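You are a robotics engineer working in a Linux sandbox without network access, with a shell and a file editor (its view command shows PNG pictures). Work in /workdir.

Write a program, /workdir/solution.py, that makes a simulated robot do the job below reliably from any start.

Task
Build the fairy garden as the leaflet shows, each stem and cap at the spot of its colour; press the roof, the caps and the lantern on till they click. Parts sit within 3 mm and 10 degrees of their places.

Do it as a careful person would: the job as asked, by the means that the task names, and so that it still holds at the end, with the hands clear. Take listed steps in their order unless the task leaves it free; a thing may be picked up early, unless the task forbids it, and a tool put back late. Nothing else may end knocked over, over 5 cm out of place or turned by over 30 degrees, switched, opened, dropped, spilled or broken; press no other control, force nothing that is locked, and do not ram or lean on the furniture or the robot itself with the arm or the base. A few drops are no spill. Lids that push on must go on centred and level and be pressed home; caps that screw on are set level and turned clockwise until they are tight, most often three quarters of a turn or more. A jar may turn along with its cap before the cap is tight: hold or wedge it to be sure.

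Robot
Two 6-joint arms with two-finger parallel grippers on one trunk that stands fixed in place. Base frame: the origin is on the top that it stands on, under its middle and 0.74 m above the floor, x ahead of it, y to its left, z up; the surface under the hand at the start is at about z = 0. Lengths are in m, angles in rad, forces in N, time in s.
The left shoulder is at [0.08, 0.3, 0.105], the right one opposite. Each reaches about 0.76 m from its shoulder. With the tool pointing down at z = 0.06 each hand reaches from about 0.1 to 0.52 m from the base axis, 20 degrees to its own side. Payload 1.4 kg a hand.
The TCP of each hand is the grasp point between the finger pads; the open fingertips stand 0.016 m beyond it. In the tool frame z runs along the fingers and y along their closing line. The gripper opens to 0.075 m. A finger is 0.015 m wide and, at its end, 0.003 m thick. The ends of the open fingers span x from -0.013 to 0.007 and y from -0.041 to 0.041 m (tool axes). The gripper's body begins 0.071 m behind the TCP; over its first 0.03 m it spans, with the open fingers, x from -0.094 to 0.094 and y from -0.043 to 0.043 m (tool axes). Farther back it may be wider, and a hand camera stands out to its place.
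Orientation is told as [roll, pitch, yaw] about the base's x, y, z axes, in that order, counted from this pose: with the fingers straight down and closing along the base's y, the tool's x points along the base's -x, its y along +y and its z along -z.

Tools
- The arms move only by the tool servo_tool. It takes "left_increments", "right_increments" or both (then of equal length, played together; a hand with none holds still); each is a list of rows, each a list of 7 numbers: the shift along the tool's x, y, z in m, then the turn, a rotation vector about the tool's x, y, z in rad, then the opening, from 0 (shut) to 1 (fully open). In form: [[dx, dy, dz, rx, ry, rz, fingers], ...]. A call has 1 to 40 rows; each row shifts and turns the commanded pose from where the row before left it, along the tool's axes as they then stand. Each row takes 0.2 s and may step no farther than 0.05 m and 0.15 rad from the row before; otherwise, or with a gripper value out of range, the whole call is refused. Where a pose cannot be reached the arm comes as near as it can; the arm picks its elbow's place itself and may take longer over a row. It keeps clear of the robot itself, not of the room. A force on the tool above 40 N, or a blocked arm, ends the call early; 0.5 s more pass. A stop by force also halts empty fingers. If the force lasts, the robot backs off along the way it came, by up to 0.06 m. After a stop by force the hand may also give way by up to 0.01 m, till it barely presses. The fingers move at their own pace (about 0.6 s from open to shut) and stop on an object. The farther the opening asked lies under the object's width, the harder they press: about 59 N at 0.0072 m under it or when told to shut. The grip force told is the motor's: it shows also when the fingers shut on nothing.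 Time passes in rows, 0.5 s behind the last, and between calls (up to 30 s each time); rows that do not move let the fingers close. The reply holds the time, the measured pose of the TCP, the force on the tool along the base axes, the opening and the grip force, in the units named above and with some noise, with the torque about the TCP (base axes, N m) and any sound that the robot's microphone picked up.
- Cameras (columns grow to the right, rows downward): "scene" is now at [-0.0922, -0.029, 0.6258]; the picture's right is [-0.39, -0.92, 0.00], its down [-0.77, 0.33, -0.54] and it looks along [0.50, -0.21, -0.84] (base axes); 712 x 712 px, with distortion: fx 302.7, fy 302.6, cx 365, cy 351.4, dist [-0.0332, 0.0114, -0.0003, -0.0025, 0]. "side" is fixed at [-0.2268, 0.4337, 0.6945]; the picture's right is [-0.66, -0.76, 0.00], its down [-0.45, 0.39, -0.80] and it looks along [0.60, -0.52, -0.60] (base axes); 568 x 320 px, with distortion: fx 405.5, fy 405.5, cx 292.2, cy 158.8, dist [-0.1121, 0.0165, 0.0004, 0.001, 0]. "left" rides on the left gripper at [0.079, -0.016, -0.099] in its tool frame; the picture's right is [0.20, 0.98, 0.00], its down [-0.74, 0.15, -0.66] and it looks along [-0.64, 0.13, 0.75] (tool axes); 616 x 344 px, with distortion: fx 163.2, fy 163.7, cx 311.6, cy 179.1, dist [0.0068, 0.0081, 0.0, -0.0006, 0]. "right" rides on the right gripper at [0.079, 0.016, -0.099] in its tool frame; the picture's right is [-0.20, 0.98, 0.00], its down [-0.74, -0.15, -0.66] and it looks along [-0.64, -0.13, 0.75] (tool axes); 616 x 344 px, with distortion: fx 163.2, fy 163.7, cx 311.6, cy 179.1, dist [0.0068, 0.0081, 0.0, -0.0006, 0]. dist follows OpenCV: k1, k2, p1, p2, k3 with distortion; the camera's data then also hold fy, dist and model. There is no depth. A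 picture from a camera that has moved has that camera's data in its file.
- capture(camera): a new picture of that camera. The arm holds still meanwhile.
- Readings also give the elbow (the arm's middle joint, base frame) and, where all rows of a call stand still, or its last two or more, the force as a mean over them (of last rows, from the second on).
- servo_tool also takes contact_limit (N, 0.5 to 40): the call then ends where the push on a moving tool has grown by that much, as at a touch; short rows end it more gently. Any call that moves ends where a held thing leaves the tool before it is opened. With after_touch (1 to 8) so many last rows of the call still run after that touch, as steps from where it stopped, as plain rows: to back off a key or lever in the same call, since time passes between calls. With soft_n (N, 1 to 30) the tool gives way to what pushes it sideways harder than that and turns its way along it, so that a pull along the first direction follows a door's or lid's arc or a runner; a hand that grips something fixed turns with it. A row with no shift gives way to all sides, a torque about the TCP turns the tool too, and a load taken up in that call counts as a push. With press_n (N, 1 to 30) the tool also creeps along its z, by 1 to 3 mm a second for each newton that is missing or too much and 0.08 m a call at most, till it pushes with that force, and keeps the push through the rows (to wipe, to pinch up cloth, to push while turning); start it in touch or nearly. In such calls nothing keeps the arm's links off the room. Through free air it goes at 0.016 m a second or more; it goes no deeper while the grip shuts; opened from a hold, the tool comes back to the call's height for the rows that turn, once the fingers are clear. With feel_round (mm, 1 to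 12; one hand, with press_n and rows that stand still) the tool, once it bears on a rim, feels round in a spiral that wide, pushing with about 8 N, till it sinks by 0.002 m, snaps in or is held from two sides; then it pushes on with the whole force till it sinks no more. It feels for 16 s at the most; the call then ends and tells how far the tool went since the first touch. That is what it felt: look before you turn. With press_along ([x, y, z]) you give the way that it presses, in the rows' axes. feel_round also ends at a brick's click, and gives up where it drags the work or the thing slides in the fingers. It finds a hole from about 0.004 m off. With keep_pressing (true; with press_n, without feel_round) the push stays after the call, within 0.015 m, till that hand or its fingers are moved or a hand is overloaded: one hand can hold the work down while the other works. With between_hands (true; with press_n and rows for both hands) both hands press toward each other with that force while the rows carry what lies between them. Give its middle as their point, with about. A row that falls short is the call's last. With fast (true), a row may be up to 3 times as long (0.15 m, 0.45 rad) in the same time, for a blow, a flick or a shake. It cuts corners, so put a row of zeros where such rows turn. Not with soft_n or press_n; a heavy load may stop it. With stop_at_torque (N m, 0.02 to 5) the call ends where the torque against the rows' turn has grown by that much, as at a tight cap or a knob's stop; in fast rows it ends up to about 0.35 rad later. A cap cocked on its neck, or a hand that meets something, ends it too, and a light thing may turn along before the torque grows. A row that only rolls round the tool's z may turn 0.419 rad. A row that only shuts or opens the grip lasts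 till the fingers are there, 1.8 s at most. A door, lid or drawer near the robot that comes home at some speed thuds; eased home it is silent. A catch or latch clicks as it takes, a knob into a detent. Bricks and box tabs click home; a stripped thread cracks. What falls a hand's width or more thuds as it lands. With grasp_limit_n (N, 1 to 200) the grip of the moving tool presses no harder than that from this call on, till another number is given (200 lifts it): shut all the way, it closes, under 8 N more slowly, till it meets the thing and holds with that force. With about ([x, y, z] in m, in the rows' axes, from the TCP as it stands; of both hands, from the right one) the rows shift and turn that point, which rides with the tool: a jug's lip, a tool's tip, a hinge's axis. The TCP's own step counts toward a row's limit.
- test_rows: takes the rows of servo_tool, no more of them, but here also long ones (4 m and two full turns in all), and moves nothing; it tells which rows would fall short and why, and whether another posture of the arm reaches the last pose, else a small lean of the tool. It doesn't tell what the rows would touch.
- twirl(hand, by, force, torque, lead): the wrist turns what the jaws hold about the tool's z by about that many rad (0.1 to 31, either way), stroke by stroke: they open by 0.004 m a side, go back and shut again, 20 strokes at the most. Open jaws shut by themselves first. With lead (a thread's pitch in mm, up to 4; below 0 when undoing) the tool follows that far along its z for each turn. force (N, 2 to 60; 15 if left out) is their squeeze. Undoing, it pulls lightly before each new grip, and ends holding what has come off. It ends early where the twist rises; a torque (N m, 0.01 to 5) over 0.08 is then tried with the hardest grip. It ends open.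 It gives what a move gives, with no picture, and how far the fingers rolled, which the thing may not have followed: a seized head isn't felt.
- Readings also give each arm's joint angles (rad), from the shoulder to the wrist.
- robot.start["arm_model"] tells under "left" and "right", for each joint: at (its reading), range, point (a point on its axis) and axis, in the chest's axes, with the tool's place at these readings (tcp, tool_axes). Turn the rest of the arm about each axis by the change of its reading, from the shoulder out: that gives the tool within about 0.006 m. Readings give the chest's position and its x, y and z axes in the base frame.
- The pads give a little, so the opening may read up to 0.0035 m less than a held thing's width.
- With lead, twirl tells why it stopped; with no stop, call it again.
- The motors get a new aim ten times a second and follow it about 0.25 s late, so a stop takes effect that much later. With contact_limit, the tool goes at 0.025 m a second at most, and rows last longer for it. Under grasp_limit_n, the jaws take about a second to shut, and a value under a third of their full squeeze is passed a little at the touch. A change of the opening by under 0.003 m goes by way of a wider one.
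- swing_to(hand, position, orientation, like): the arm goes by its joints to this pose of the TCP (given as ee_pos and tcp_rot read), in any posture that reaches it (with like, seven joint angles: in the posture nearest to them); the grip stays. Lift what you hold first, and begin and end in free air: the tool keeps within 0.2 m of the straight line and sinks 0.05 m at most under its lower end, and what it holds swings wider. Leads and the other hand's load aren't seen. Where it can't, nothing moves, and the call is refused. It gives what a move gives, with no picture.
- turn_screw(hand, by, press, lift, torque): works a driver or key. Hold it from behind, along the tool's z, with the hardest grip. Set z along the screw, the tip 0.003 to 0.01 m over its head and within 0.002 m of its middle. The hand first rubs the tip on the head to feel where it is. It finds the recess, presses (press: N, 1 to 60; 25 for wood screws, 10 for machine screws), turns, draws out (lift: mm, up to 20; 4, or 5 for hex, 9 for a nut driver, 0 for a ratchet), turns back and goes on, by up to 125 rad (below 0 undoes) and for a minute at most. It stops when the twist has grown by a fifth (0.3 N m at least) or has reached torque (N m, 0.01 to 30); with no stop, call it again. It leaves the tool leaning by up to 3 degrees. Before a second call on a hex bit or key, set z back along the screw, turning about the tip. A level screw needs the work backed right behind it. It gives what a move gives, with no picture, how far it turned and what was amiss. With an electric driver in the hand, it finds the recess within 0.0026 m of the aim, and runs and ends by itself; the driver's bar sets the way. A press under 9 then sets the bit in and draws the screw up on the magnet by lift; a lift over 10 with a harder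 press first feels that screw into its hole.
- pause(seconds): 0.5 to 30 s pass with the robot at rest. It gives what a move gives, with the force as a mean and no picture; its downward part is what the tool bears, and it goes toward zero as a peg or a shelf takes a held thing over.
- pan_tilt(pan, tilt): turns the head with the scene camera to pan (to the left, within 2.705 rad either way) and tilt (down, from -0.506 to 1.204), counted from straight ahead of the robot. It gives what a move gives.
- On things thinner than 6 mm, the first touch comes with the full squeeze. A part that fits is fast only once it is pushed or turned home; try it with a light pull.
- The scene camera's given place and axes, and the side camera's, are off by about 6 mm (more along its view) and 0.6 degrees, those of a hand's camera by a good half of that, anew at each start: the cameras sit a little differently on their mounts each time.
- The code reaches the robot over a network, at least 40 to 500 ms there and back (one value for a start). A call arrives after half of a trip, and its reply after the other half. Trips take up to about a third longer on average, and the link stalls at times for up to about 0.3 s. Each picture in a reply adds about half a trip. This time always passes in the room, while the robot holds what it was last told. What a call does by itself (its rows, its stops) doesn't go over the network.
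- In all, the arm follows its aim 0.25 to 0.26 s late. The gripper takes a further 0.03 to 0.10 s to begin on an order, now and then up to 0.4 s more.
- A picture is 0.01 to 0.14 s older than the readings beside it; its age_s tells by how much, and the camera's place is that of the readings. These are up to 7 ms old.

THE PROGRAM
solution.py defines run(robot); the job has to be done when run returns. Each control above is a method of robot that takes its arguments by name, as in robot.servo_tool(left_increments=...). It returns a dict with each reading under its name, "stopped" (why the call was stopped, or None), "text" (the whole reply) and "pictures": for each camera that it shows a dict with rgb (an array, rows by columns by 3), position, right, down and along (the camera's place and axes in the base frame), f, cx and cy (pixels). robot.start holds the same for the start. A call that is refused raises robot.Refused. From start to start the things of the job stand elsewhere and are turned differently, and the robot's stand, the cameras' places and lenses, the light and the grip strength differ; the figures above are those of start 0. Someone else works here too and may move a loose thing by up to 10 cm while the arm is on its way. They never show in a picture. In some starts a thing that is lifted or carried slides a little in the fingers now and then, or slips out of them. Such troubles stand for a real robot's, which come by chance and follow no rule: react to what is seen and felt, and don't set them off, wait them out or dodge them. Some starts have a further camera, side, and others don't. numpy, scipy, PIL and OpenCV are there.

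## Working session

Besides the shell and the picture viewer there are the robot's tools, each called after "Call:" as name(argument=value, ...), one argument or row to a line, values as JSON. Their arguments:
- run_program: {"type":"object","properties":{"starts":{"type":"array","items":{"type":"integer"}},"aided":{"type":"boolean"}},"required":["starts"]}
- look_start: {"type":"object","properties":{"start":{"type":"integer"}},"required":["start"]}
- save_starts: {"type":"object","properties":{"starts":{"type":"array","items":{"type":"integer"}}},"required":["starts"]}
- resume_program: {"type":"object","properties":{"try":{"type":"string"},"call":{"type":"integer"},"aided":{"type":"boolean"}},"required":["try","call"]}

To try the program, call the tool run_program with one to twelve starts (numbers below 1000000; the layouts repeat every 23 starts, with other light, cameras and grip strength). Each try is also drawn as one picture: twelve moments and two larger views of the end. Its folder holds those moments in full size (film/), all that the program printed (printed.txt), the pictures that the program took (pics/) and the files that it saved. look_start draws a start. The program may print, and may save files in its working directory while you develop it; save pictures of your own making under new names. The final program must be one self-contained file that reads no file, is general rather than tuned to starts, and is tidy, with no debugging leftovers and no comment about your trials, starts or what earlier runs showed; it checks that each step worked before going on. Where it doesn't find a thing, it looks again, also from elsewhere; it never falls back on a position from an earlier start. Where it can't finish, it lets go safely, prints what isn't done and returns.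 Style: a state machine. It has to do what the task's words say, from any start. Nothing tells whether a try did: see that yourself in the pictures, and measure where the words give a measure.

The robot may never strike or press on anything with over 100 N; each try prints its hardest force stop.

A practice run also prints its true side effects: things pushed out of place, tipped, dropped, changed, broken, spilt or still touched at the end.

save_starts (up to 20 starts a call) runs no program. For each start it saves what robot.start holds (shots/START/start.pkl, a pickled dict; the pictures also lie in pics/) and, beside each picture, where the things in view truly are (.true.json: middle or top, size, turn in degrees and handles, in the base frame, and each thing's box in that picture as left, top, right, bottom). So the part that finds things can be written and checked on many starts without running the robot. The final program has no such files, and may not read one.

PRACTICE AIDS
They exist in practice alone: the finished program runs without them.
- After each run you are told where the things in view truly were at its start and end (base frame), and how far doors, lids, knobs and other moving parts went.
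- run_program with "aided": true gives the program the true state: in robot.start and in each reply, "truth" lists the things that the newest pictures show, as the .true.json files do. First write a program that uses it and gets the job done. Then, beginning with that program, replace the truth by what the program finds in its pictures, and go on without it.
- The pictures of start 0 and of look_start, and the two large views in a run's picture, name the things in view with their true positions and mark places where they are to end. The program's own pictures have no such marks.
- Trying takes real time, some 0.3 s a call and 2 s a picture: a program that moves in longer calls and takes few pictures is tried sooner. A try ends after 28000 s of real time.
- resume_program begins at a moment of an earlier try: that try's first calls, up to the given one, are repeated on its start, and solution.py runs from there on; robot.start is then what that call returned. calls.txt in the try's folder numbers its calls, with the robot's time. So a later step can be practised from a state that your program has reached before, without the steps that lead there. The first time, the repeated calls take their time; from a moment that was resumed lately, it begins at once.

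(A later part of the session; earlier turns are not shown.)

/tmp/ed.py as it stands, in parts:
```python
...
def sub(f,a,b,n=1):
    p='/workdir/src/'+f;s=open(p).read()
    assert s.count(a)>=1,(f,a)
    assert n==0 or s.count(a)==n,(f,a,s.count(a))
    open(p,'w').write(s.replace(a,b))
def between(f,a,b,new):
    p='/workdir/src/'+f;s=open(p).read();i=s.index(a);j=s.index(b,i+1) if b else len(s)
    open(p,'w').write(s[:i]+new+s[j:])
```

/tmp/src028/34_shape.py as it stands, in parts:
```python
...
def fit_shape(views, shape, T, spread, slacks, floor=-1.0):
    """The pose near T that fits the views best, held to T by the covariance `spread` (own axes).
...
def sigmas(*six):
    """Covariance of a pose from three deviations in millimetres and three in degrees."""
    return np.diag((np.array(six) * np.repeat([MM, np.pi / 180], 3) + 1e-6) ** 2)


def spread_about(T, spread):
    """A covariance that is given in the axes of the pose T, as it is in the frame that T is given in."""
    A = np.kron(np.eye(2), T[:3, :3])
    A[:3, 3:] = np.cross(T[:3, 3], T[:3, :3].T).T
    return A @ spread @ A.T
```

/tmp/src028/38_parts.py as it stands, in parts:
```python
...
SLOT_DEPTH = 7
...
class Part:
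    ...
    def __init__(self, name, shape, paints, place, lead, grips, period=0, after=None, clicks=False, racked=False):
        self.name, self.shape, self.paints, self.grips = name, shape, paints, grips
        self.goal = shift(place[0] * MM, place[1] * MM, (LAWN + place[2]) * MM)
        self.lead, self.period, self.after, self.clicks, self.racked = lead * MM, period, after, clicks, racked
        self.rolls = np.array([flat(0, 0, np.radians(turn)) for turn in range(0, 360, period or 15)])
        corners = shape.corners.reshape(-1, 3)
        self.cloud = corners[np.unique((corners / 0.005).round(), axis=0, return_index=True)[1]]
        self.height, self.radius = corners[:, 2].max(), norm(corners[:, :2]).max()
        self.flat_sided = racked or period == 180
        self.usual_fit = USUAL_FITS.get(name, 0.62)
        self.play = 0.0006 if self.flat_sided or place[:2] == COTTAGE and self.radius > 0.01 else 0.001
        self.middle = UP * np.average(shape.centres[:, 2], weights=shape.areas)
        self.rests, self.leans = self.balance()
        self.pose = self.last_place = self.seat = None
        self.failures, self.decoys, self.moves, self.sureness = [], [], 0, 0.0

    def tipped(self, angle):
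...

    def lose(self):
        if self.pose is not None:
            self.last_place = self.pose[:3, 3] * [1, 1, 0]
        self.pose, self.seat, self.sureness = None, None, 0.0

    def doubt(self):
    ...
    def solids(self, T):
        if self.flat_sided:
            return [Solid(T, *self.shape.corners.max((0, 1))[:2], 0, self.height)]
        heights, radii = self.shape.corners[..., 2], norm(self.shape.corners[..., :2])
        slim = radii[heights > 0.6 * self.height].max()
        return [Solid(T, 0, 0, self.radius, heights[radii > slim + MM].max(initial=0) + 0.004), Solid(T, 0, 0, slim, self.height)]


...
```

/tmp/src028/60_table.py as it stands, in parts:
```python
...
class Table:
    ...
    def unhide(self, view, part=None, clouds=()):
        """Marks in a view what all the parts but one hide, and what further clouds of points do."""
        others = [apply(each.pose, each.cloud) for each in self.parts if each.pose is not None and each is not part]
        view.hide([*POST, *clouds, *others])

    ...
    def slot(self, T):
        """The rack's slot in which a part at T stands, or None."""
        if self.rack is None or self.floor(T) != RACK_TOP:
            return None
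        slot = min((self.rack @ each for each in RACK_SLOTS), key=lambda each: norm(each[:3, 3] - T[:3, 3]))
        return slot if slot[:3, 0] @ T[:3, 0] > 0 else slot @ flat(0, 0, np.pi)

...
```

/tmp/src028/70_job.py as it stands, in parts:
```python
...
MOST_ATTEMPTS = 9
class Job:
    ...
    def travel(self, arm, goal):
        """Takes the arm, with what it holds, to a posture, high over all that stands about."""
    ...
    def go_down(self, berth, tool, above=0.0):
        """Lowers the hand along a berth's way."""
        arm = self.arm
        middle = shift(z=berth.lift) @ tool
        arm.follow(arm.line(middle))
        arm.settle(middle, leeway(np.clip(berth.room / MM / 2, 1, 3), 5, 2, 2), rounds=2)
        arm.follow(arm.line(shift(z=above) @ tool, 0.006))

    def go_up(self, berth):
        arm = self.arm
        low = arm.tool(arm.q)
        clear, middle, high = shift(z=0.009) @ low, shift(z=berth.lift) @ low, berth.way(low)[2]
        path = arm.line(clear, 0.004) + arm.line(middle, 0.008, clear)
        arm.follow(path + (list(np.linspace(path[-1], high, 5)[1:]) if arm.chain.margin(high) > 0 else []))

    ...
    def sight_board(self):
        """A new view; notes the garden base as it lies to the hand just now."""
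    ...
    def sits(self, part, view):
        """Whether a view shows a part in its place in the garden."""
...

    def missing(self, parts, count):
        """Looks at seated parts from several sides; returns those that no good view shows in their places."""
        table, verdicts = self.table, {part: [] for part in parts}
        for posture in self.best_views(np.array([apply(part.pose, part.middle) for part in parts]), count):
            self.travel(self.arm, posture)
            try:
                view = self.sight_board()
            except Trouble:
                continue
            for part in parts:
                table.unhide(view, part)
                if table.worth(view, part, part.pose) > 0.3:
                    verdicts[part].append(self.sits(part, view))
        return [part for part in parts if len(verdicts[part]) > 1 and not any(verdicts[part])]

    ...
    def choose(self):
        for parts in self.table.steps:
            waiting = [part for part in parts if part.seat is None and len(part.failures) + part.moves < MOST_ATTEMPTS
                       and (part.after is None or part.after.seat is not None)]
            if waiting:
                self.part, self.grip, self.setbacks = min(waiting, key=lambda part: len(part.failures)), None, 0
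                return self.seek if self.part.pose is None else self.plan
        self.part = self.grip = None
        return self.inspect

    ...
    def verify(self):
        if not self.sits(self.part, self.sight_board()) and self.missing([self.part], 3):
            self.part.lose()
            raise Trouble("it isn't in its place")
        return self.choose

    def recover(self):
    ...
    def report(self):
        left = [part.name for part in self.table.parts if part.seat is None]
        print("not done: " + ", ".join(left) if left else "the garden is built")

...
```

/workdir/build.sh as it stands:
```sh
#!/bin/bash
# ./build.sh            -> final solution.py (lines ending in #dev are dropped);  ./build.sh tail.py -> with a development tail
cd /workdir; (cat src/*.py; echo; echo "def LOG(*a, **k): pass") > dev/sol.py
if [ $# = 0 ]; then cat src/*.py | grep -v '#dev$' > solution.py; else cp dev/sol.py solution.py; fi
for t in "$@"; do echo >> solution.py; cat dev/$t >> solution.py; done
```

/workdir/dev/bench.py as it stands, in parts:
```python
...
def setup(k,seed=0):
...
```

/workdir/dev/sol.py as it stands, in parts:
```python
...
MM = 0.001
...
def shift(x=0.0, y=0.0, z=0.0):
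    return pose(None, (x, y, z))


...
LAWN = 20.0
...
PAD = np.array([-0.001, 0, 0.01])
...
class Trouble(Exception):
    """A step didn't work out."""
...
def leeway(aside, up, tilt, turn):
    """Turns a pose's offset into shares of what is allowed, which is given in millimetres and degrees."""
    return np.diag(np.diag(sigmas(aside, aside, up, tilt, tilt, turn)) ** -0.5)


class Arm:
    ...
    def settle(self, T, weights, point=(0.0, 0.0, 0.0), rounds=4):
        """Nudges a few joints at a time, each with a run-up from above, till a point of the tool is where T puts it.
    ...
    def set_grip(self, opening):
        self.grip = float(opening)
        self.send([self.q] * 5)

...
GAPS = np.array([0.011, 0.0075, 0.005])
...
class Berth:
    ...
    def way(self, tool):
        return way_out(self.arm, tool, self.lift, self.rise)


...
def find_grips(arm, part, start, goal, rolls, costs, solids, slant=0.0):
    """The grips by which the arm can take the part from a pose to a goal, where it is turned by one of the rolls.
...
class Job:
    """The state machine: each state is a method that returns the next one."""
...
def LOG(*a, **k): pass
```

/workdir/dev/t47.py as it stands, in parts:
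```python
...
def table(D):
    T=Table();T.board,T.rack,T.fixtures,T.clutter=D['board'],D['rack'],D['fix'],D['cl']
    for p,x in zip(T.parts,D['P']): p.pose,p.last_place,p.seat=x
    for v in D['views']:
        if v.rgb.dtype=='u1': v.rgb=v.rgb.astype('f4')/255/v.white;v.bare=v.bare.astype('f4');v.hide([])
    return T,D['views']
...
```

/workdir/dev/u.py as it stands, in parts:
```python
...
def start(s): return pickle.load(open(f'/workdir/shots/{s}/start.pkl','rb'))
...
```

```bash
cd /workdir; cat src/50_arm.py; cat dev/rec.py; cat dev/t88.py; cat dev/fin.py
```

```text
# ---------------------------------------------------------------- moving a soft arm

class Trouble(Exception):
    """A step didn't work out."""


class Shifted(Trouble):
    """The garden base has been moved under a part on its way there."""


def leeway(aside, up, tilt, turn):
    """Turns a pose's offset into shares of what is allowed, which is given in millimetres and degrees."""
    return np.diag(np.diag(sigmas(aside, aside, up, tilt, tilt, turn)) ** -0.5)


class Arm:
    """Drives one arm by joint angles, making up for the friction in its joints."""

    # How far a joint trails its aim: by itself, for each N m that it bears, and after a brisk move.
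    FRICTION = np.array([[7, 2, 9, 8, 11, 13], [0, 3.7, 2, 3.4, 0, 0], [0, 0, 2, 8, 6, 5]]) / 1000
    DROOP = np.array([0, 2.3, 3.4, 0, 0, 0]) / 1000
    RUN_UP = np.array([10, 10, 11, 12, 12, 12]) / 1000
    SCATTER = np.array([1, 1, 1.6, 1, 0.7, 1]) / 1000
    PLAY = 0.0015

    def __init__(self, robot, side):
        self.robot, self.side = robot, side
        self.chain = Chain(side, robot.start["arm_model"][side]["range"])
        self.body = Body(self.chain)
        self.q, self.lag, self.clicked = None, np.zeros(6), False
        self.read(robot.start)
        self.aim, self.rows_left, self.grip = self.chain.forward(self.q), 0, FULL_OPENING
        self.trim = np.zeros((2, 6))
        self.lens = View(robot.start["pictures"][side])
        self.chain.mount = inverse(self.chain.forward(self.q)) @ self.lens.told
        self.hand = inverse(self.chain.mount)
        self.mark_hand(self.lens)
        self.sightings, self.calibrated = [], False

    def read(self, reply):
        """Takes in a reply; the joint angles are sharpened by the finer reading of the tool's pose."""
        q = np.delete(reply[self.side + "_joint angles"], 2)
        told = tool_pose(reply[self.side + "_ee_pos"], *reply[self.side + "_tcp_rot"])
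        T = self.chain.forward(q)
        weights = np.array([6, 6, 6, 1, 1, 1])
        gap = np.r_[told[:3, 3] - T[:3, 3], rotvec(told[:3, :3] @ T[:3, :3].T)] * weights
        J = self.chain.jacobian(q) * weights[:, None]
        q += np.linalg.solve(J.T @ J + np.eye(6), J.T @ gap)
        if self.q is not None:
            self.lag = np.where(abs(q - self.q) > 1.5 * self.PLAY, np.sign(q - self.q), self.lag)
        self.q, self.opening = q, reply[self.side + "_opening"]
        self.clicked |= "snap" in str(reply.get("heard"))
        self.force = np.array(reply[self.side + "_contact_force"])  #dev

    def tool(self, q=None):
        """Where the fingers truly are, now or at the joint angles q."""
        return (self.chain.camera(self.q, self.lag) if q is None else self.chain.camera(q)) @ self.hand

    def solve(self, T):
        """Joint angles that truly bring the fingers to T (one pose or many); NaN out of reach."""
        q = self.chain.backward(T)
        for _ in range(3):
            known = np.nan_to_num(q)
            q = self.chain.backward(T @ inverse(self.tool(known)) @ self.chain.forward(known)) + 0 * q[..., 1:2]
        return q

    def anchor(self):
        """Gives the arm a known aim where it stands: rows count from the last aim, and their errors add up."""
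        q = np.clip(self.q - self.DROOP, self.chain.low + 0.03, self.chain.high - 0.03)
        aim = self.chain.forward(q)
        angles = Rotation.from_matrix(aim[:3, :3] @ TOOL_DOWN).as_euler("xyz")
        try:
            self.read(self.robot.swing_to(hand=self.side, position=aim[:3, 3].tolist(), orientation=angles.tolist(),
                                          like=np.insert(q, 2, 0).tolist()))
            self.aim, self.rows_left = aim, 40
        except self.robot.Refused:
            self.rows_left = 1

    def send(self, aims):
        """Runs through joint aims; raises Trouble where the robot stops the arm."""
        rows = []
        for q in aims:
            T = self.chain.forward(np.clip(q - self.DROOP, self.chain.low + 0.01, self.chain.high - 0.01))
            whole = between(self.aim, T)
            for left in range(int(max(norm(whole[:3]) / 0.049, norm(whole[3:]) / 0.148)) + 1, 0, -1):
                row = (between(self.aim, T) / left).round(4)
                rows.append(row.tolist() + [self.grip / FULL_OPENING])
                self.aim = self.aim @ step(row)
        self.rows_left -= len(rows)
        for first in range(0, len(rows), 40):
            reply = self.robot.servo_tool(**{self.side + "_increments": rows[first:first + 40]})
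            self.read(reply)
            if reply["stopped"] or "out of reach" in reply["text"]:
                self.aim, self.rows_left = self.chain.forward(self.q), 0
                if reply["stopped"]:
                    raise Trouble(reply["stopped"])
                self.anchor()
                break

    def drag(self, q, pace=1.0):
        """How far the joints trail their aims when they come up to q by steps of `pace`."""
        alone, by_load, by_pace = self.FRICTION
        return alone + by_load * abs(self.chain.burden(q)) + by_pace * np.minimum(abs(pace) / 0.02, 1)

    def follow(self, path):
        """Runs through joint angles, each joint's aim leading it by its friction."""
        if self.rows_left <= 0:
            self.anchor()
        aims, last, lead = [], self.q, np.zeros(6)
        for q in path:
            lead = np.clip(lead + (q - last) / 0.003, -1, 1)
            aims.append(q + lead * self.drag(q, q - last))
            last = q
        self.send(aims + [aims[-1], aims[-1], last])
        self.lag = np.where(abs(lead) == 1, lead, self.lag)
        LOG("follow", e=self.q - last, lead=lead, q=last)  #dev
        if norm(between(self.chain.forward(last), self.chain.forward(self.q))[:3]) > 0.014:
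            raise Trouble("the arm was held up")

    def line(self, T, pace=0.015, start=None):
        """Joint angles along the straight way to T."""
        start = self.tool(self.q) if start is None else start
        whole = between(start, T)
        count = int(max(norm(whole[:3]) / pace, norm(whole[3:]) / 0.12)) + 1
        path = self.solve(np.array([start @ step(whole * (i + 1) / count) for i in range(count)]))
        if self.chain.margin(path).min() < 0:
            raise Trouble("out of reach")
        return list(path)

    def rise(self, height, pace):
        """Joint angles that lift the tool: straight up where the arm can, else by the shoulder alone."""
        path, count = [self.q], int(height / pace) + 1
        for _ in range(count):
            q = self.solve(shift(z=height / count) @ self.tool(path[-1]))
            free = self.chain.margin(q) > 0.02 and self.body.own_room(q, self.opening) > 0
            path.append(q if free else path[-1] - height / count * self.arc(PAD)[1])
        return path[1:]

    def sweep(self, start, goal):
        """Joint angles along the straight way in joint space."""
        tools = self.chain.forward(np.linspace(start, goal, 9))
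        steps = np.array([between(a, b) for a, b in zip(tools, tools[1:])])
        count = int(8 * max(norm(steps[:, :3]).max() / 0.04, norm(steps[:, 3:]).max() / 0.13)) + 1
        return list(np.linspace(start, goal, count + 1)[1:])

    def arc(self, point):
        """How a point of the tool moves while the shoulder alone lowers it by one unit, and the shoulder's turn for that."""
        way = self.chain.jacobian(self.q, point)[:3, 1]
        return way / -way[2], np.eye(6)[1] / -way[2]

    def dip(self, depth, point):
        """Lowers the tool softly by the shoulder alone, while friction holds the other joints."""
        turn = self.arc(point)[1]
        aims = [self.q + turn * each + np.sign(turn) * self.drag(self.q) for each in np.linspace(0.002, depth, 5)]
        self.send(aims + aims[-1:])

    def push(self, force, point):
        """Presses a point of the tool straight down."""
        aim = self.chain.pressing(self.q, force, point)
        self.send([(self.q + aim) / 2, aim, aim])

    def haul(self, away):
        """Slides what the fingers grip over the table, pushing a little harder whenever it stays put."""
        start, way, gone, force = self.tool(self.q), unit(away), 0.0, 4
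        while gone < norm(away) and force < 28:
            q = self.line(shift(*way * (gone + 0.01)) @ start)[-1]
            self.send([q + force * way @ self.chain.jacobian(q, PAD)[:3] / self.chain.STIFFNESS] * 3)
            gone, before = (apply(self.tool(self.q), PAD) - apply(start, PAD)) @ way, gone
            force += max(2 - (gone - before) / 0.003, -3)
        self.relax()

    def relax(self):
        self.send([self.q, self.q])

    def settle(self, T, weights, point=(0.0, 0.0, 0.0), rounds=4):
        """Nudges a few joints at a time, each with a run-up from above, till a point of the tool is where T puts it.

        Returns the share of the leeway by which it is still off.
        """
        for left in range(rounds, -1, -1):
            now = self.tool()
            gap = weights @ np.r_[apply(T, point) - apply(now, point), rotvec(T[:3, :3] @ now[:3, :3].T)]
            if abs(gap).max() < 1 or not left:
                return abs(gap).max()
            if self.rows_left <= 0:
                self.anchor()
            J = self.chain.jacobian(self.q, point)
            choices = np.indices([2] * 6).reshape(6, -1).T[1:]
            effects = weights @ J * choices[:, None]
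            turns = np.linalg.pinv(effects) @ gap
            rests = abs(gap - (effects @ turns[..., None])[..., 0])
            best = np.argmin((0.3 * rests ** 2 + 8 * np.maximum(rests - 0.7, 0) ** 2 + effects ** 2 @ self.SCATTER ** 2).sum(1))
            way = choices[best] * np.where(J[2] > 0.01, -1, 1)
            goal = self.q + turns[best] + choices[best] * (way - self.lag) * self.chain.errors[15:21]
            index, drag = ((way > 0).astype(int), np.arange(6)), self.drag(self.q)
            back, ahead = goal - way * (drag + self.RUN_UP + abs(self.trim[index])), goal + way * (drag + self.trim[index])
            before = self.q  #dev
            self.send([back, back, ahead, ahead, ahead, goal])
            self.lag = np.where(way, way, self.lag)
            LOG("nudge", gap=gap, way=way, wanted=goal - before, e=self.q - goal, trim=self.trim[index], q=goal)  #dev
            self.trim[index] = np.clip(self.trim[index] + 0.4 * way * (goal - self.q), -0.007, 0.007)

        self.grip = float(opening)
        self.send([self.q] * 5)

    def picture(self):
        """A new view of the hand camera, with what the hand hides marked in it."""
        view = View(self.robot.capture(camera=self.side)["pictures"][self.side], self.lens.white)
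        view.q, view.lag = self.chain.backward(view.told @ inverse(self.chain.mount)), self.lag
        view.pose = self.chain.camera(view.q, view.lag)
        self.mark_hand(view)
        return view

    def mark_hand(self, view):
        hand = Drawing(view, hand_shape(self.opening), view.pose @ self.hand, 3, fine=1)
        view.bare[hand.window] = cv2.erode(hand.depth, np.ones((5, 5)))
        view.hide([])
# dev tail: records every call (without pixels) so that a try can be replayed offline
import pickle as _pk,time as _tm,traceback as _tb
_run=run;_CAP=2300
class Recorder:
    def __init__(s,robot):
        s.r=robot;s.start=robot.start;s.Refused=robot.Refused;s.f=open('rec.pkl','wb');s.n=0;s.put('start',{},robot.start)
    def put(s,name,kw,r):
        r=dict(r);r['pictures']={k:{a:b for a,b in p.items() if a!='rgb'} for k,p in (r.get('pictures') or {}).items()}
        _pk.dump((s.n,name,kw,r),s.f);s.f.flush();s.n+=1
        if r.get('clock',0)>_CAP: raise TimeoutError()
    def __getattr__(s,name):
        def f(**kw):
            try: r=getattr(s.r,name)(**kw)
            except s.Refused as e: s.put(name,kw,dict(refused=str(e),text=str(e),stopped=None));raise
            s.put(name,kw,r);return r
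        return f
def LOG(tag,**k): _pk.dump(dict(k,tag=tag,call=_R.n-1),_L);_L.flush()
def run(robot):
    globals()['_L']=open('log.pkl','wb')
    t=_tm.process_time();R=Recorder(robot);globals()['_R']=R
    try: _run(R)
    except TimeoutError: print('cap')
    except Exception: print(_tb.format_exc()[-500:])
    print('cpu %.0f calls %d'%(_tm.process_time()-t,R.n))
from fin import *
def work(s):
    d=rd(s);o=final(d);out=[]
    def hook(tag,k,loc,call):
        if tag!='verify' or not loc['part'].racked: return
        part,view,seat=loc['part'],loc['view'],loc['seat'];i=loc['self'].table.parts.index(part)
        tr=[x for x in o[i] if x[0]<=call][-1]
        sp=spread_about(shift(z=.0035),sigmas(1.2,0.7,0,5,0,0.4))
        T,q=fit_shape([view],part.shape,seat,sp,(4,3,2,1,1,0),LAWN*MM)
        b=between(seat,T);top=(apply(T,UP*part.height)-apply(seat,UP*part.height))@seat[:3,1]
        out.append(f"{part.name[0]}{call} t{tr[2]} w{k['worth']:.1f} y{between(seat,k['T'])[1]*1e3:.1f} L{np.degrees(b[3]):.1f} top{top*1e3:.1f} q{q/part.usual_fit:.1f}")
    replay(d,hook);print(s,' | '.join(out),flush=True)
for s in sys.argv[1:]: work(s)
from tr import *
P=sum(kit(),[])
def final(d):
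    B=None;out={}
    for n,nm,kw,r in records(d):
        if nm not in('capture','start'): continue
        T=r.get('truth') or [];b=tboard(T)
        if b is None: continue
        for x in T:
            c=apply(inverse(b),x['centre'])
            for i,p in enumerate(P):
                if tname(p.name)==x['name'] and norm(c[:2]-p.goal[:2,3])<.012 and abs(x['foot_top_z'][0]-p.goal[2,3])<.02:
                    out.setdefault(i,[]).append((n,((c[:2]-p.goal[:2,3])*1000).round(1),x['tilt'],round(np.degrees(wrap(np.radians(x['yaw'])-yaw_of(b),np.radians(p.period or 1e-3)))),x['foot_top_z'][0]))
    return out
if __name__=='__main__':
  for b in sys.argv[1:]:
    for d in sorted(glob.glob(f'../runs/{b}_*')):
        o=final(d);print(d[8:],'door',o[0][-1][1][1],o[0][-1][2],[(P[i].name,*v[-1][1:4]) for i,v in o.items() if i and (norm(v[-1][1])>2.2 or v[-1][2]>2 or abs(v[-1][3])>4 and P[i].name!='lantern')])
```

```bash
cd /tmp; cat ed.py; cat > e1.py <<'EOF'
from ed import *
sub('38_parts.py','''        self.failures, self.decoys, self.moves, self.sureness = [], [], 0, 0.0
''','''        self.failures, self.decoys, self.moves, self.sureness, self.askew = [], [], 0, 0.0, False
''')
sub('38_parts.py','''        self.pose, self.seat, self.sureness = None, None, 0.0
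''','''        self.pose, self.seat, self.sureness, self.askew = None, None, 0.0, False
''')
sub('38_parts.py','''    def lose(self):
''','''    def done(self):
        return self.seat is not None and not self.askew

    def lose(self):
''')
sub('70_job.py','''    def missing(self, parts, count):
''','''    def leans(self, part, view):
        """Whether a view shows a thin part tipped against the side of its slot."""
        self.table.unhide(view, part)
        seat, spread = self.board @ part.seat, spread_about(shift(z=SLOT_DEPTH * MM / 2), sigmas(1.2, 0.7, 0, 5, 0, 0.4))
        T, _ = fit_shape([view], part.shape, seat, spread, (4, 3, 2, 1, 1, 0), floor=LAWN * MM)
        LOG("lean", name=part.name, angle=np.degrees(between(seat, T)[3]))  #dev
        return abs(between(seat, T)[3]) > np.radians(4)

    def missing(self, parts, count):
''')
sub('70_job.py','''if part.seat is None and len(part.failures) + part.moves < MOST_ATTEMPTS''','''if not part.done() and len(part.failures) + part.moves < MOST_ATTEMPTS''')
sub('70_job.py','''                return self.seek if self.part.pose is None else self.plan
''','''                return self.seek if self.part.pose is None else self.straighten if self.part.askew else self.plan
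''')
sub('70_job.py','''        if not self.sits(self.part, self.sight_board()) and self.missing([self.part], 3):
            self.part.lose()
            raise Trouble("it isn't in its place")
        return self.choose
''','''        part, view = self.part, self.sight_board()
        part.askew = part.racked and self.leans(part, view)
        if not self.sits(part, view) and self.missing([part], 3):
            part.lose()
            raise Trouble("it isn't in its place")
        return self.choose

    def straighten(self):
        """Narrows the fingers round a part that leans in its slot, so that it falls back upright."""
        part, arm, seat = self.part, self.arm, self.table.board @ self.part.seat
        grips = [grip for grip in find_grips(arm, part, seat, seat, part.rolls[:1], np.zeros(1), self.solids(arm, [part]))
                 if grip.width < 0.006 and grip.pick.opening > 2 * GAPS[0]]
        if not grips:
            raise Trouble("no way to set it upright")
        grip = max(grips, key=lambda each: each.score)
        arm.grip, part.moves = grip.pick.opening, part.moves + 1
        self.travel(arm, grip.pick.way(seat @ grip.hold)[2])
        self.sight_board()
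        tool = self.board @ part.seat @ grip.hold
        self.go_down(grip.pick, tool, 0.001)
        if arm.settle(tool, leeway(0.7, 2, 1.5, 2), PAD) < 2:
            arm.set_grip(grip.width + 0.003)
            arm.set_grip(grip.pick.opening)
        self.go_up(grip.pick)
        return self.verify
''')
sub('70_job.py','''for part in self.table.parts if part.seat is None]
        print(''','''for part in self.table.parts if not part.done()]
        print(''')
EOF
python3 e1.py; cd /workdir; grep -n "seat" src/60_table.py; cat dev/bench.py; grep -n "def fit_shape" -A6 src/34_shape.py
```

```text
import re
def sub(f,a,b,n=1):
    p='/workdir/src/'+f;s=open(p).read()
    assert s.count(a)>=1,(f,a)
    assert n==0 or s.count(a)==n,(f,a,s.count(a))
    open(p,'w').write(s.replace(a,b))
def between(f,a,b,new):
    p='/workdir/src/'+f;s=open(p).read();i=s.index(a);j=s.index(b,i+1) if b else len(s)
    open(p,'w').write(s[:i]+new+s[j:])
59:            if part.seat is not None:
60:                part.pose = self.board @ part.seat
195:            if part.pose is not None and part.seat is None and norm(part.pose[:3, 3] - place) < 0.13:
# planning benchmark with an ideal robot: python3 bench.py layouts seed
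from lg import *
import traceback
def layout(k):
    f=f'/workdir/dev/lay/{k}.pkl'
    if os.path.exists(f): return pickle.load(open(f,'rb'))
    if k<12 or glob.glob(f'/workdir/runs/*_start{115+k}'):
        from job import job
        S=145 if k==7 else 115+k;L=log(rd(S));c=[e for e in L if e['tag']=='grip'][0]['call'];J,_,m=job(S,c);T=J.table
        cv=lambda s:(s.pose,*s.half[:2],s.radius,s.half[2],-s.half[2])
        D=dict(board=T.board,rack=T.rack,fix={a:cv(s) for a,s in T.fixtures.items()},cl=[cv(s) for s in T.clutter],P=[p.pose for p in T.parts],err=J.arm.chain.errors)
        os.makedirs('/workdir/dev/lay',exist_ok=True);pickle.dump(D,open(f,'wb'));return D
    tr=truth(k);P=lambda t,z=0:flat(*t['centre'][:2],np.radians(t['yaw']),z)
    T=Table();T.board=P([t for t in tr if t['name']=='garden base'][0]);T.take_as_crowded();T.place_wall([View(start(k)['pictures']['scene'])]);T.fixtures['leaflet']=Solid(shift(.51,T.board[1,3]-.03)@LEAFLET_LEAN@shift(.1),.205,.215,0,.006,-.2)
    poses=[]
    for p in T.parts:
        t=next((t for t in tr if t['name']==NM.get(p.name,p.name)),None)
        if t: tr.remove(t)
        poses.append(t and P(t,.005*p.racked))
    return dict(board=T.board,rack=poses[0]@inverse(RACK_SLOTS[0]),fix={a:(s.pose,*s.half[:2],s.radius,s.half[2],-s.half[2]) for a,s in T.fixtures.items()},cl=[],P=poses,err=Chain.USUAL)
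Arm.FRICTION=Arm.FRICTION*0;Arm.DROOP=Arm.DROOP*0
sol.fit_shape=lambda views,shape,T,*a,**k:(T,.6)
_sg=Arm.set_grip
def setup(k,seed=0):
    D=layout(k);R=Fake(k);J=Job(R);Tb=J.table;rng=np.random.default_rng(seed*100+k)
    if 'wall' in D['fix']: D['fix']['wall']=(shift(.25,round(D['fix']['wall'][0][1,3]*20)/20+.002),1,.206,0,1)
    M=shift(*rng.uniform(-.025,.025,2)) if seed else np.eye(4)
    Tb.board=M@D['board'];Tb.rack=M@D['rack'];Tb.fixtures={a:Solid(M@s[0],*s[1:]) for a,s in D['fix'].items()};Tb.clutter=[Solid(M@s[0],*s[1:]) for s in D['cl']]
    for p,T in zip(Tb.parts,D['P']):
        if T is None: p.moves=99
        else: p.pose=M@T@flat(0,0,rng.uniform(-.5,.5)*(seed>0)*(not p.racked))
    J.arm.chain.errors=D['err'].copy();J.arm.hand=inverse(J.arm.chain.mount@step(D['err'][21:]))
    J.surveyed=J.arm.calibrated=True
    J.tuck(J.arms[1],[-1.0]);J.tuck(J.arm)
    Tb.review=lambda *a:True;Tb.match_stance=lambda *a:None;Tb.sight=lambda v,r=0:Tb.board
    def cal(): J.arm.calibrated=True;return J.approach
    J.calibrate=cal;J.missing=lambda *a:[]
    def f(s,o): R.r[s.side+'_opening']=o or J.grip.width;_sg(s,o)
    Arm.set_grip=f
    def push(s,*a): s.clicked=True
    Arm.push=push
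    for a in J.arms: a.mark_hand=lambda v:None
    return J,R
def play(J,R,tag=''):
    st=J.choose;t=time.process_time();out=''
    sol.print=lambda *a:None
    while st:
        if st==J.grasp:
            g=J.grip;p=np.arcsin(g.hold[2,0])
            if J.spot is not None or g.score<-14 or p<-.55 or J.arm.side=='left': out+=f" [{J.part.name} {J.arm.side[0]}{g.score:.0f} p{p:.2f}{' STOP' if J.spot is not None else ''}]"
        try: st=st()
        except Trouble as e: out+=f" !{J.part and J.part.name} {st.__name__} {e}";st=J.after_trouble(e)
    print(tag,'cpu %.0f'%(time.process_time()-t),out,'LEFT',[p.name for p in J.table.parts if p.seat is None and p.moves<99],flush=True)
if __name__=='__main__':
    for k in eval(sys.argv[1]):
        for seed in eval(sys.argv[2]) if sys.argv[2:] else [0]: play(*setup(k,seed),f'{k}/{seed}')
133:def fit_shape(views, shape, T, spread, slacks, floor=-1.0):
134-    """The pose near T that fits the views best, held to T by the covariance `spread` (own axes).
135-
136-    Returns the pose and the share of the pictures' contrast there that the shape explains.
137-    """
138-    centre, prior = T, np.linalg.inv(spread)
139-    for slack in slacks:
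```

```bash
cd /workdir; cat src/60_table.py
```

```text
# ---------------------------------------------------------------- what is known of the table

# The hand can't work nearer than this to its arm's foot.
NEAREST = 0.118


class Table:
    """The garden base, the parts and the obstacles round them."""

    def __init__(self):
        self.steps = kit()
        self.parts = sum(self.steps, [])
        self.board = self.rack = None
        self.fixtures, self.clutter = {}, []

    def find_board(self, view):
        """Finds the garden base in a view from the head."""
        board, score = search_board(view, flat(0.3, -0.1, -np.pi / 2), 0.4, np.radians(np.arange(-44, 45, 4)))
        if score > 0.35:
            self.move_board(board)
        return score > 0.35

    def take_as_crowded(self):
        """All round the garden base counts as taken until it has been looked at; the far left always does."""
        self.clutter = [Solid(shift(0.4), 0.4, 1, 0, 0.045)]
        for half, top in ((0.55, 0.07), (0.35, 0.12)):
            self.clutter += [Solid(self.board @ shift(side * 0.7), half, 0.6, 0, top) for side in (-1, 1)]
        self.fixtures["far left"] = Solid(shift(0.48, self.board[1, 3] + 0.67) @ LEAFLET_LEAN @ shift(0.1), 0.25, 0.3, 0, 0, -0.2)

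    def place_wall(self, views, refine=False):
        ys = self.board[1, 3] - np.arange(0.2, 0.8, 0.002)
        if refine and "wall" in self.fixtures:
            ys = self.fixtures["wall"].pose[1, 3] + np.arange(0.175, 0.225, 0.001)
        wall = find_wall(views, ys)
        if wall is not None:
            self.fixtures["wall"] = Solid(wall @ shift(y=-0.2), 1, 0.206, 0, 1)

    def place_leaflet(self, view):
        leaflet = find_leaflet(view, self.board)
        if leaflet is not None:
            self.fixtures["leaflet"] = Solid(leaflet @ LEAFLET_LEAN @ shift(0.1), 0.205, 0.215, 0, 0.006, -0.2)

    def register(self, view):
        """Sets a view from the head right by the garden base in it, unless that has been moved."""
        self.unhide(view)
        board, _ = search_board(view, self.board, 0.12, np.arange(-6, 7) * 0.025)
        T, _, matched, _ = fit_edges(view, inverse(view.pose) @ board, BOARD_EDGES, sigmas(10, 10, 6, 0.6, 0.6, 2),
                                     (4, 3, 2, 2), view.free)
        if matched > 60 and norm(between(self.board, board)[:3]) > 0.04:
            self.move_board(board)
        elif matched > 60:
            view.pose = self.board @ inverse(T)

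    def move_board(self, board):
        self.board = levelled(board)
        for part in self.parts:
            if part.seat is not None:
                part.pose = self.board @ part.seat

    def known(self, without=()):
        """The solids of everything that has been recognised."""
        solids = [*ROBOT_BODY, *self.fixtures.values(), Solid(self.board, *BOARD_HALF * MM, 0, LAWN * MM)]
        solids += [] if self.rack is None else [Solid(self.rack, *RACK_HALF, 0, RACK_TOP)]
        return solids + [solid for part in self.parts if part.pose is not None and part not in without
                         for solid in part.solids(part.pose)]

    def sight(self, view, reach=0.0):
        """The garden base's pose as a view shows it, or None; with `reach` it is sought that far round its place."""
        self.unhide(view)
        board = self.board
        if reach:
            board, _ = search_board(view, board, reach, np.arange(-3, 3.1) * reach)
        T, spread, matched, shown = fit_edges(view, inverse(view.pose) @ board, BOARD_EDGES,
                                              sigmas(10, 10, 10, 3, 3, 3) if reach else sigmas(3, 3, 1.5, 0.4, 0.4, 1),
                                              (8, 8, 4, 2, 2) if reach else (5, 2, 2), view.free)
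        return view.pose @ T if matched > max(60, 0.6 * shown) and np.trace(spread[:3, :3]) < MM ** 2 else None

    def unhide(self, view, part=None, clouds=()):
        """Marks in a view what all the parts but one hide, and what further clouds of points do."""
        others = [apply(each.pose, each.cloud) for each in self.parts if each.pose is not None and each is not part]
        view.hide([*POST, *clouds, *others])

    @staticmethod
    def worth(view, part, T):
        """How well a view shows a part at T, from 0 to about 1."""
        points = apply(inverse(view.pose) @ T, part.cloud)
        away = norm(points.mean(0))
        shown = (sample(view.depth, view.pixels(points)) > points[:, 2].clip(0.03)).mean()
        return shown ** 2 * view.focal[0] / 800 / max(away, 0.2) * np.sqrt(view.pose[2, 3] / away)

    @staticmethod
    def floor(T):
        """The height under which a part that stands at T is hidden in a slot."""
        foot = T[2, 3] * (tilt_of(T) < 0.1)
        return RACK_TOP if 0.003 < foot < 0.009 else LAWN * MM if 0.009 < foot < 0.017 else -1.0

    def slot(self, T):
        """The rack's slot in which a part at T stands, or None."""
        if self.rack is None or self.floor(T) != RACK_TOP:
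            return None
        slot = min((self.rack @ each for each in RACK_SLOTS), key=lambda each: norm(each[:3, 3] - T[:3, 3]))
        return slot if slot[:3, 0] @ T[:3, 0] > 0 else slot @ flat(0, 0, np.pi)

    @staticmethod
    def filled(slot, view):
        """Below 0 where a view shows bare wood round a slot of the rack, above 0 where something covers it."""
        span = np.linspace(-1, 1, 9)
        red, _, blue = plan_view(view, slot, 0.01 * span, 0.004 * span, RACK_TOP - RACK_FLOOR, view.rgb).mean((0, 1))
        return np.clip(3 * (blue - 0.8 * red) / (red + 0.01), -0.5, 0.3)

    def best_for(self, part, views, T):
        """The few views that show a part at T best."""
        worths = np.array([self.worth(view, part, T) for view in views])
        return [views[i] for i in np.argsort(worths)[-3:] if worths[i] >= 0.2 * worths.max()]

    def match(self, part, views, T):
        """Fits a part that rests about at T to the views: its pose and how well it fits. In the rack it may lean."""
        views, slot, floor = self.best_for(part, views, T), self.slot(T), self.floor(T)
        if slot is not None:
            pivot = shift(z=(RACK_TOP - RACK_FLOOR) / 2)
            spread = spread_about(pivot, sigmas(1.2, 1.2, 0, 4, 0, 0.4))
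            T, quality = best_fit(fit_shape([view], part.shape, slot, spread, (4, 3, 2, 1, 1, 0), floor) for view in views)
            return flat(*(T @ pivot)[:2, 3], yaw_of(T), RACK_FLOOR), quality / part.usual_fit + self.filled(slot, views[-1])
        rest = inverse(levelled(T @ shift(*part.middle))) @ T
        spread = spread_about(inverse(rest), sigmas(10, 10, 0.5, 0, 0, 12 * (part.flat_sided or 0.1 < tilt_of(T) < 3)))
        for slacks in ((5, 3, 2, 1) if part.radius > 0.025 or tilt_of(T) > 0.1 else (3, 2, 1), (1, 1, 0)):
            fitted, quality = fit_shape(views, part.shape, T, spread, slacks, floor)
            T = levelled(fitted @ inverse(rest)) @ rest
            if quality < 0.05:
                break
        return T, quality / part.usual_fit

    @staticmethod
    def match_turn(part, view, T):
        """Turns a part that is round but for its windows till they are where a view shows them: its pose and how well it fits."""
        span = {"upper storey": 60, "lantern": 30}.get(part.name, 180)
        poses = [T @ flat(0, 0, turn) for turn in np.radians(np.arange(-span, span, 6))]
        costs = [np.subtract(*compare(view, part.shape, each, 0)[2:]) for each in poses]
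        T, quality = fit_shape([view], part.shape, poses[np.argmin(costs)], sigmas(1, 1, np.sin(tilt_of(T)), 0, 0, 5), (1, 0, 0))
        return T, quality / part.usual_fit

    def match_stance(self, part, view):
        """Makes out which way round a part is: by its windows and, if it may have fallen, end for end."""
        self.unhide(view, part)
        fits = [(part.pose, 0)]
        if part.last_place is not None and part.rests[-1] > 3:
            fits = [self.match(part, [view], T) for T in (part.pose, part.flipped())]
        turned = [self.match_turn(part, view, T) for T, _ in fits] if part.period and not part.flat_sided else fits
        scores = [quality - 0.008 * tilt_of(T) for T, quality in turned]
        lead = part.sureness + scores[0] - scores[-1]
        LOG("stance", name=part.name, fits=turned)  #dev
        best, part.sureness = int(lead < 0), abs(lead) + 0.02
        part.pose = (turned if tilt_of(fits[best][0]) < 0.1 else fits)[best][0]

    def fit_rack(self, views, T):
        unseen = [part for part in self.parts if part.racked and part.pose is None]
        for slacks in ((5, 5, 3, 2), (2, 1, 1, 0)):
            for view in views:
                self.unhide(view, clouds=[apply(T @ slot, part.cloud) for slot in RACK_SLOTS for part in unseen[:2]])
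            T, quality = fit_shape(views, RACK, T, sigmas(5, 5, 0, 0, 0, 3), slacks)
        return T, quality

    def find_rack(self, search, unseen):
        """Of the things that look like the rack, takes the one in which its missing parts show best."""
        found = [(None, -np.inf)]
        for number, T in enumerate(search.racks()):
            self.rack, quality = self.fit_rack(self.best_for(unseen[0], search.views, T), T)
            for view in search.views:
                self.unhide(view)
            fits = sorted(max(self.match(part, search.views, self.rack @ slot)[1] for part in unseen[:2]) for slot in RACK_SLOTS)
            found.append((self.rack, quality + sum(fits[-len(unseen):]) - 0.3 * number))
        self.rack, _ = best_fit(found)

    def match_rack(self, views):
        """Fits the rack to the views; what stands in it goes along, or is lost with it."""
        T, quality = self.fit_rack(views, self.rack)
        if quality < 0.45:
            T, quality = best_fit([(T, quality)] + [self.fit_rack(views, self.rack @ shift(*side)) for side in 0.012 * circle(4)])
        LOG("rack", quality=quality, T=T)  #dev
        for part in self.parts:
            if part.pose is not None and self.slot(part.pose) is not None:
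                part.pose = T @ inverse(self.rack) @ part.pose
                if quality < 0.15:
                    part.lose()
        self.rack = T if quality >= 0.15 else None

    def review(self, view, wanted):
        """Brings a loose part and those round it up to date. Returns whether all of them are still there."""
        place, known = wanted.pose[:3, 3], [part for part in self.parts if part.pose is not None]
        if self.slot(wanted.pose) is not None:
            self.match_rack([view])
        for part in known:
            if part.pose is not None and part.seat is None and norm(part.pose[:3, 3] - place) < 0.13:
                self.unhide(view, part)
                if self.worth(view, part, part.pose) > (0.15 if part is wanted else 0.4):
                    T, quality = self.match(part, [view], part.pose)
                    if quality < 0.55:
                        T, quality = best_fit([(T, quality)] + [self.match(part, [view], shift(*side) @ part.pose)
                                                                for side in 0.007 * circle(6)])
                    LOG("review", name=part.name, quality=quality, old=part.pose, T=T, worth=self.worth(view, part, part.pose))  #dev
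                    if quality > 0.55:
                        part.pose = T
                    elif quality < 0.3:
                        part.lose()
        return all(part.pose is not None for part in known)

    def guesses(self, search, part, areas, count):
        """Poses worth trying for a part; one that has been lost may have fallen over, or onto the lawn or the rack."""
        guesses, lost = [], part.last_place is not None
        if part.racked and self.rack is not None:
            guesses = [self.rack @ slot for slot in RACK_SLOTS]
        for angle in part.rests if lost else [] if guesses else [0]:
            rest, round_from_above = part.tipped(angle), not part.flat_sided and not 0 < abs(angle) < 3
            yaws = np.radians([-90] if round_from_above else np.arange(-90, 270 if angle else 90, 30))
            sides = np.r_[[(0, 0)], 0.006 * circle(4)][:5 if count > 1 and round_from_above else 1]
            for ground, allowed in areas if lost else areas[:1]:
                places = search.candidates(part.paints, apply(rest, part.cloud), ground, allowed, count * (1 if lost else 3))
                guesses += [flat(*place[:2] + side, yaw, ground) @ rest for place in places for yaw in yaws for side in sides]
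        return guesses

    def share_out(self, found, least):
        """Gives the missing parts the places that suit them best as a whole, one part to a place."""
        taken = [apply(part.pose, part.middle) for part in self.parts if part.pose is not None]
        places = []
        for quality, T, middle, name in sorted(found, key=lambda each: -each[0]):
            if quality > 0.4 and all(norm(middle - other) > 0.02 for other in taken):
                fits = next((fits for other, fits in places if norm(middle - other) < 0.02), None)
                if fits is None:
                    places.append((middle, {name: (quality, T)}))
                else:
                    fits.setdefault(name, (quality, T))
        missing = [part for part in self.parts if part.pose is None]
        gains = np.reshape([[fits.get(part.name, [0.4])[0] for _, fits in places] for part in missing], (len(missing), len(places)))
        for i, k in zip(*linear_sum_assignment(gains, maximize=True)):
            if gains[i, k] > least:
                T = missing[i].pose = places[k][1][missing[i].name][1]
                self.clutter = [solid for solid in self.clutter if solid.distance(T[:3, 3] + 0.005 * UP) > 0.005]
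                LOG("found", name=missing[i].name, quality=gains[i, k], T=T)  #dev

    def find_parts(self, views, everywhere=True):
        """Seeks the parts whose places aren't known, the surest first: round their last places, or all round the garden base."""
        for view in views:
            self.unhide(view)
        search = Search(views, self.board)
        unseen = [part for part in self.parts if part.racked and part.pose is None]
        if unseen and self.rack is None or len(unseen) == len(RACK_SLOTS):
            self.find_rack(search, unseen)
        if self.rack is not None and unseen:
            self.match_rack(self.best_for(unseen[0], views, self.rack))
        trays = [solid for solid in search.strangers(search.clear_of(self.known(), 0.016)) if solid.half[:2].min() > 0.06]
        tops = [(top, ~search.clear_of([Solid(T, *half, 0, 1)], 0))
                for T, half, top in ((self.board, BOARD_HALF * MM, LAWN * MM), (self.rack, RACK_HALF, RACK_TOP)) if T is not None]
        workplace = (search.places[..., 1] < self.board[1, 3] + 0.37) & everywhere
        for least, count in ((0.8, 1), (0.65, 2), (0.45, 4)):
            for view in views:
                self.unhide(view)
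            search.weigh()
            bare, found = search.clear_of(self.known() + trays[:len(trays) * (least > 0.5)], 0.006), []
            for part in {part.name: part for part in self.parts if part.pose is None}.values():
                near = workplace | (part.last_place is not None and norm(search.places - part.last_place) < 0.16)
                for guess in self.guesses(search, part, [(ground, area & near) for ground, area in [(0, bare), *tops]], count):
                    T, quality = self.match(part, views, guess)
                    found.append((quality * part.trust(T), T, apply(T, part.middle), part.name))
            self.share_out(found, least)
        if everywhere:
            self.clutter = search.strangers(search.clear_of(self.known(), 0.016) & search.clear_of(KEPT_CLEAR, 0.06))

    def board_shift(self, foot):
        """The least free shift of the garden base that takes its places far enough from an arm's foot, or None."""
        def gap(board):
            return min(norm((board @ part.goal)[:2, 3] - foot[:2]) for part in self.parts)

        def free(board):
            base = Solid(board, *BOARD_HALF * MM, 0.008, LAWN * MM)
            return all(base.distance(part.pose[:3, 3]) > part.radius for part in self.parts if part.pose is not None)

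        shifts = [np.r_[length * way, 0] for length in np.arange(0.015, 0.05, 0.005) for way in circle(12)[[0, 1, -1]]]
        shifts = [each for each in shifts if gap(self.board) < NEAREST and free(shift(*each) @ self.board)]
        return max(shifts, key=lambda each: min(gap(shift(*each) @ self.board), NEAREST + 0.015), default=None)

    def free_spots(self, part):
        """Places on the table with room round them, the roomiest first."""
        x, y = np.mgrid[0.14:0.5:0.02, -0.34:0.35:0.02].reshape(2, -1)
        places, spots = np.c_[x, y + self.board[1, 3], 0.005 + 0 * x], []
        room = np.min([solid.distance(places) for solid in self.known([part]) + self.clutter], 0) - part.radius
        ease = np.where(room > 0.015, np.minimum(room, 0.05) - 0.2 * abs(x - 0.33), -np.inf)
        while np.isfinite(ease.max()):
            spots.append(places[ease.argmax(), :2])
            ease[norm(places[:, :2] - spots[-1]) < 0.07] = -np.inf
        return spots
```

```bash
cd /workdir; cat > dev/lean.py <<'EOF'
# dev tail: only door + fences; each is pushed over once after it is seated
_CAP=900
_verify=Job.verify;_init=Job.__init__
def _i(s,robot):
    _init(s,robot);s.table.steps=[s.table.steps[0][:1],s.table.steps[-1][:2]];s.pushed=set();s.rng=np.random.default_rng(int(abs(robot.start['left_ee_pos'][2])*1e4))
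Job.__init__=_i
def _v(self):
    part,arm=self.part,self.arm
    if part not in self.pushed:
        self.pushed.add(part);seat=self.table.board@part.seat
        grips=[g for g in find_grips(arm,part,seat,seat,part.rolls[:1],np.zeros(1),self.solids(arm,[part])) if g.width<.006]
        grip=max(grips,key=lambda g:g.score);arm.grip=grip.pick.opening
        self.travel(arm,grip.pick.way(seat@grip.hold)[2]);self.sight_board()
        sg=self.rng.choice([-1,1])
        tool=self.board@part.seat@shift(y=sg*(.0062 if part.name=='door' else .0047))@grip.hold
        self.go_down(grip.pick,tool,.001);arm.settle(tool,leeway(.5,2,1.5,2),PAD)
        arm.set_grip(grip.width+.0036);arm.set_grip(grip.pick.opening);self.go_up(grip.pick)
        self.travel(arm,self.grip.place.way(seat@self.grip.hold)[2])
    r=_verify(self);print(part.name,'askew',part.askew);return r
Job.verify=_v
Job.inspect=lambda s:s.finish
EOF
./build.sh rec.py lean.py
cat > dev/t89.py <<'EOF'
from bench import *
for k in range(23):
    J,R=setup(k);T=J.table;out=[]
    for p in T.parts:
        p.seat=p.goal;p.pose=T.board@p.goal
        if p.racked:
            g=[g for g in find_grips(J.arm,p,p.pose,p.pose,p.rolls[:1],np.zeros(1),J.solids(J.arm,[p])) if g.width<.006 and g.pick.opening>2*GAPS[0]]
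            b=max(g,key=lambda g:g.score) if g else None
            out.append(b and (len(g),round(b.score),round(np.arcsin(b.hold[2,0]),2)))
    print(k,out)
EOF
cd dev; export OMP_NUM_THREADS=1 OPENBLAS_NUM_THREADS=1; python3 t89.py 2>&1 | sed 's/np.float64//g'
```

```text
0 [(49, -10, (0.0)), (11, -10, (0.15)), (30, -7, (0.0)), (38, -7, (0.0))]
1 [(48, -10, (0.0)), (5, -14, (0.65)), (12, -8, (-0.15)), (28, -7, (0.0))]
2 [(52, -10, (0.0)), (12, -9, (0.15)), (31, -7, (0.0)), (32, -7, (0.0))]
3 [(21, -10, (-0.1)), (3, -15, (-0.75)), (12, -8, (-0.2)), (37, -7, (0.05))]
4 [(54, -10, (0.0)), (13, -9, (0.15)), (34, -7, (0.0)), (38, -7, (0.0))]
5 [(50, -10, (0.0)), (11, -10, (0.15)), (30, -7, (0.0)), (39, -7, (0.0))]
6 [(22, -9, (-0.05)), (3, -13, (-0.75)), (12, -6, (-0.2)), (30, -6, (-0.05))]
7 [(51, -10, (-0.05)), (3, -14, (0.7)), (12, -10, (-0.15)), (23, -7, (0.05))]
8 [(49, -10, (0.05)), (13, -11, (0.2)), (29, -8, (-0.05)), (37, -7, (-0.05))]
9 [(54, -10, (0.0)), (12, -9, (0.15)), (30, -7, (0.0)), (31, -6, (-0.05))]
10 [(51, -10, (0.05)), (11, -10, (0.15)), (30, -9, (-0.05)), (35, -7, (-0.05))]
11 [(50, -10, (-0.05)), (11, -9, (0.15)), (29, -8, (0.0)), (31, -6, (0.05))]
12 [(49, -10, (0.0)), (9, -12, (0.3)), (27, -8, (0.0)), (36, -7, (0.0))]
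13 [(54, -10, (-0.05)), (12, -9, (0.15)), (27, -6, (-0.05)), (27, -6, (-0.05))]
14 [(49, -10, (0.0)), (11, -10, (0.15)), (31, -8, (0.0)), (40, -7, (0.0))]
15 [(51, -10, (0.0)), (12, -9, (0.15)), (30, -8, (0.0)), (37, -7, (0.0))]
16 [(51, -10, (-0.05)), (11, -10, (0.15)), (30, -7, (0.05)), (38, -7, (-0.05))]
17 [(53, -10, (-0.05)), (12, -8, (0.15)), (31, -7, (0.05)), (32, -7, (0.05))]
18 [(53, -10, (0.0)), (12, -9, (0.15)), (29, -7, (0.0)), (29, -6, (-0.05))]
19 [(45, -10, (0.05)), (5, -14, (0.45)), (25, -8, (-0.15)), (37, -7, (0.05))]
20 [(53, -10, (0.0)), (14, -9, (0.15)), (32, -7, (0.0)), (37, -7, (0.0))]
21 [(45, -10, (-0.05)), (8, -12, (0.35)), (27, -8, (-0.15)), (39, -7, (-0.05))]
22 [(50, -10, (0.05)), (12, -10, (0.2)), (29, -8, (0.0)), (35, -7, (0.0))]
```

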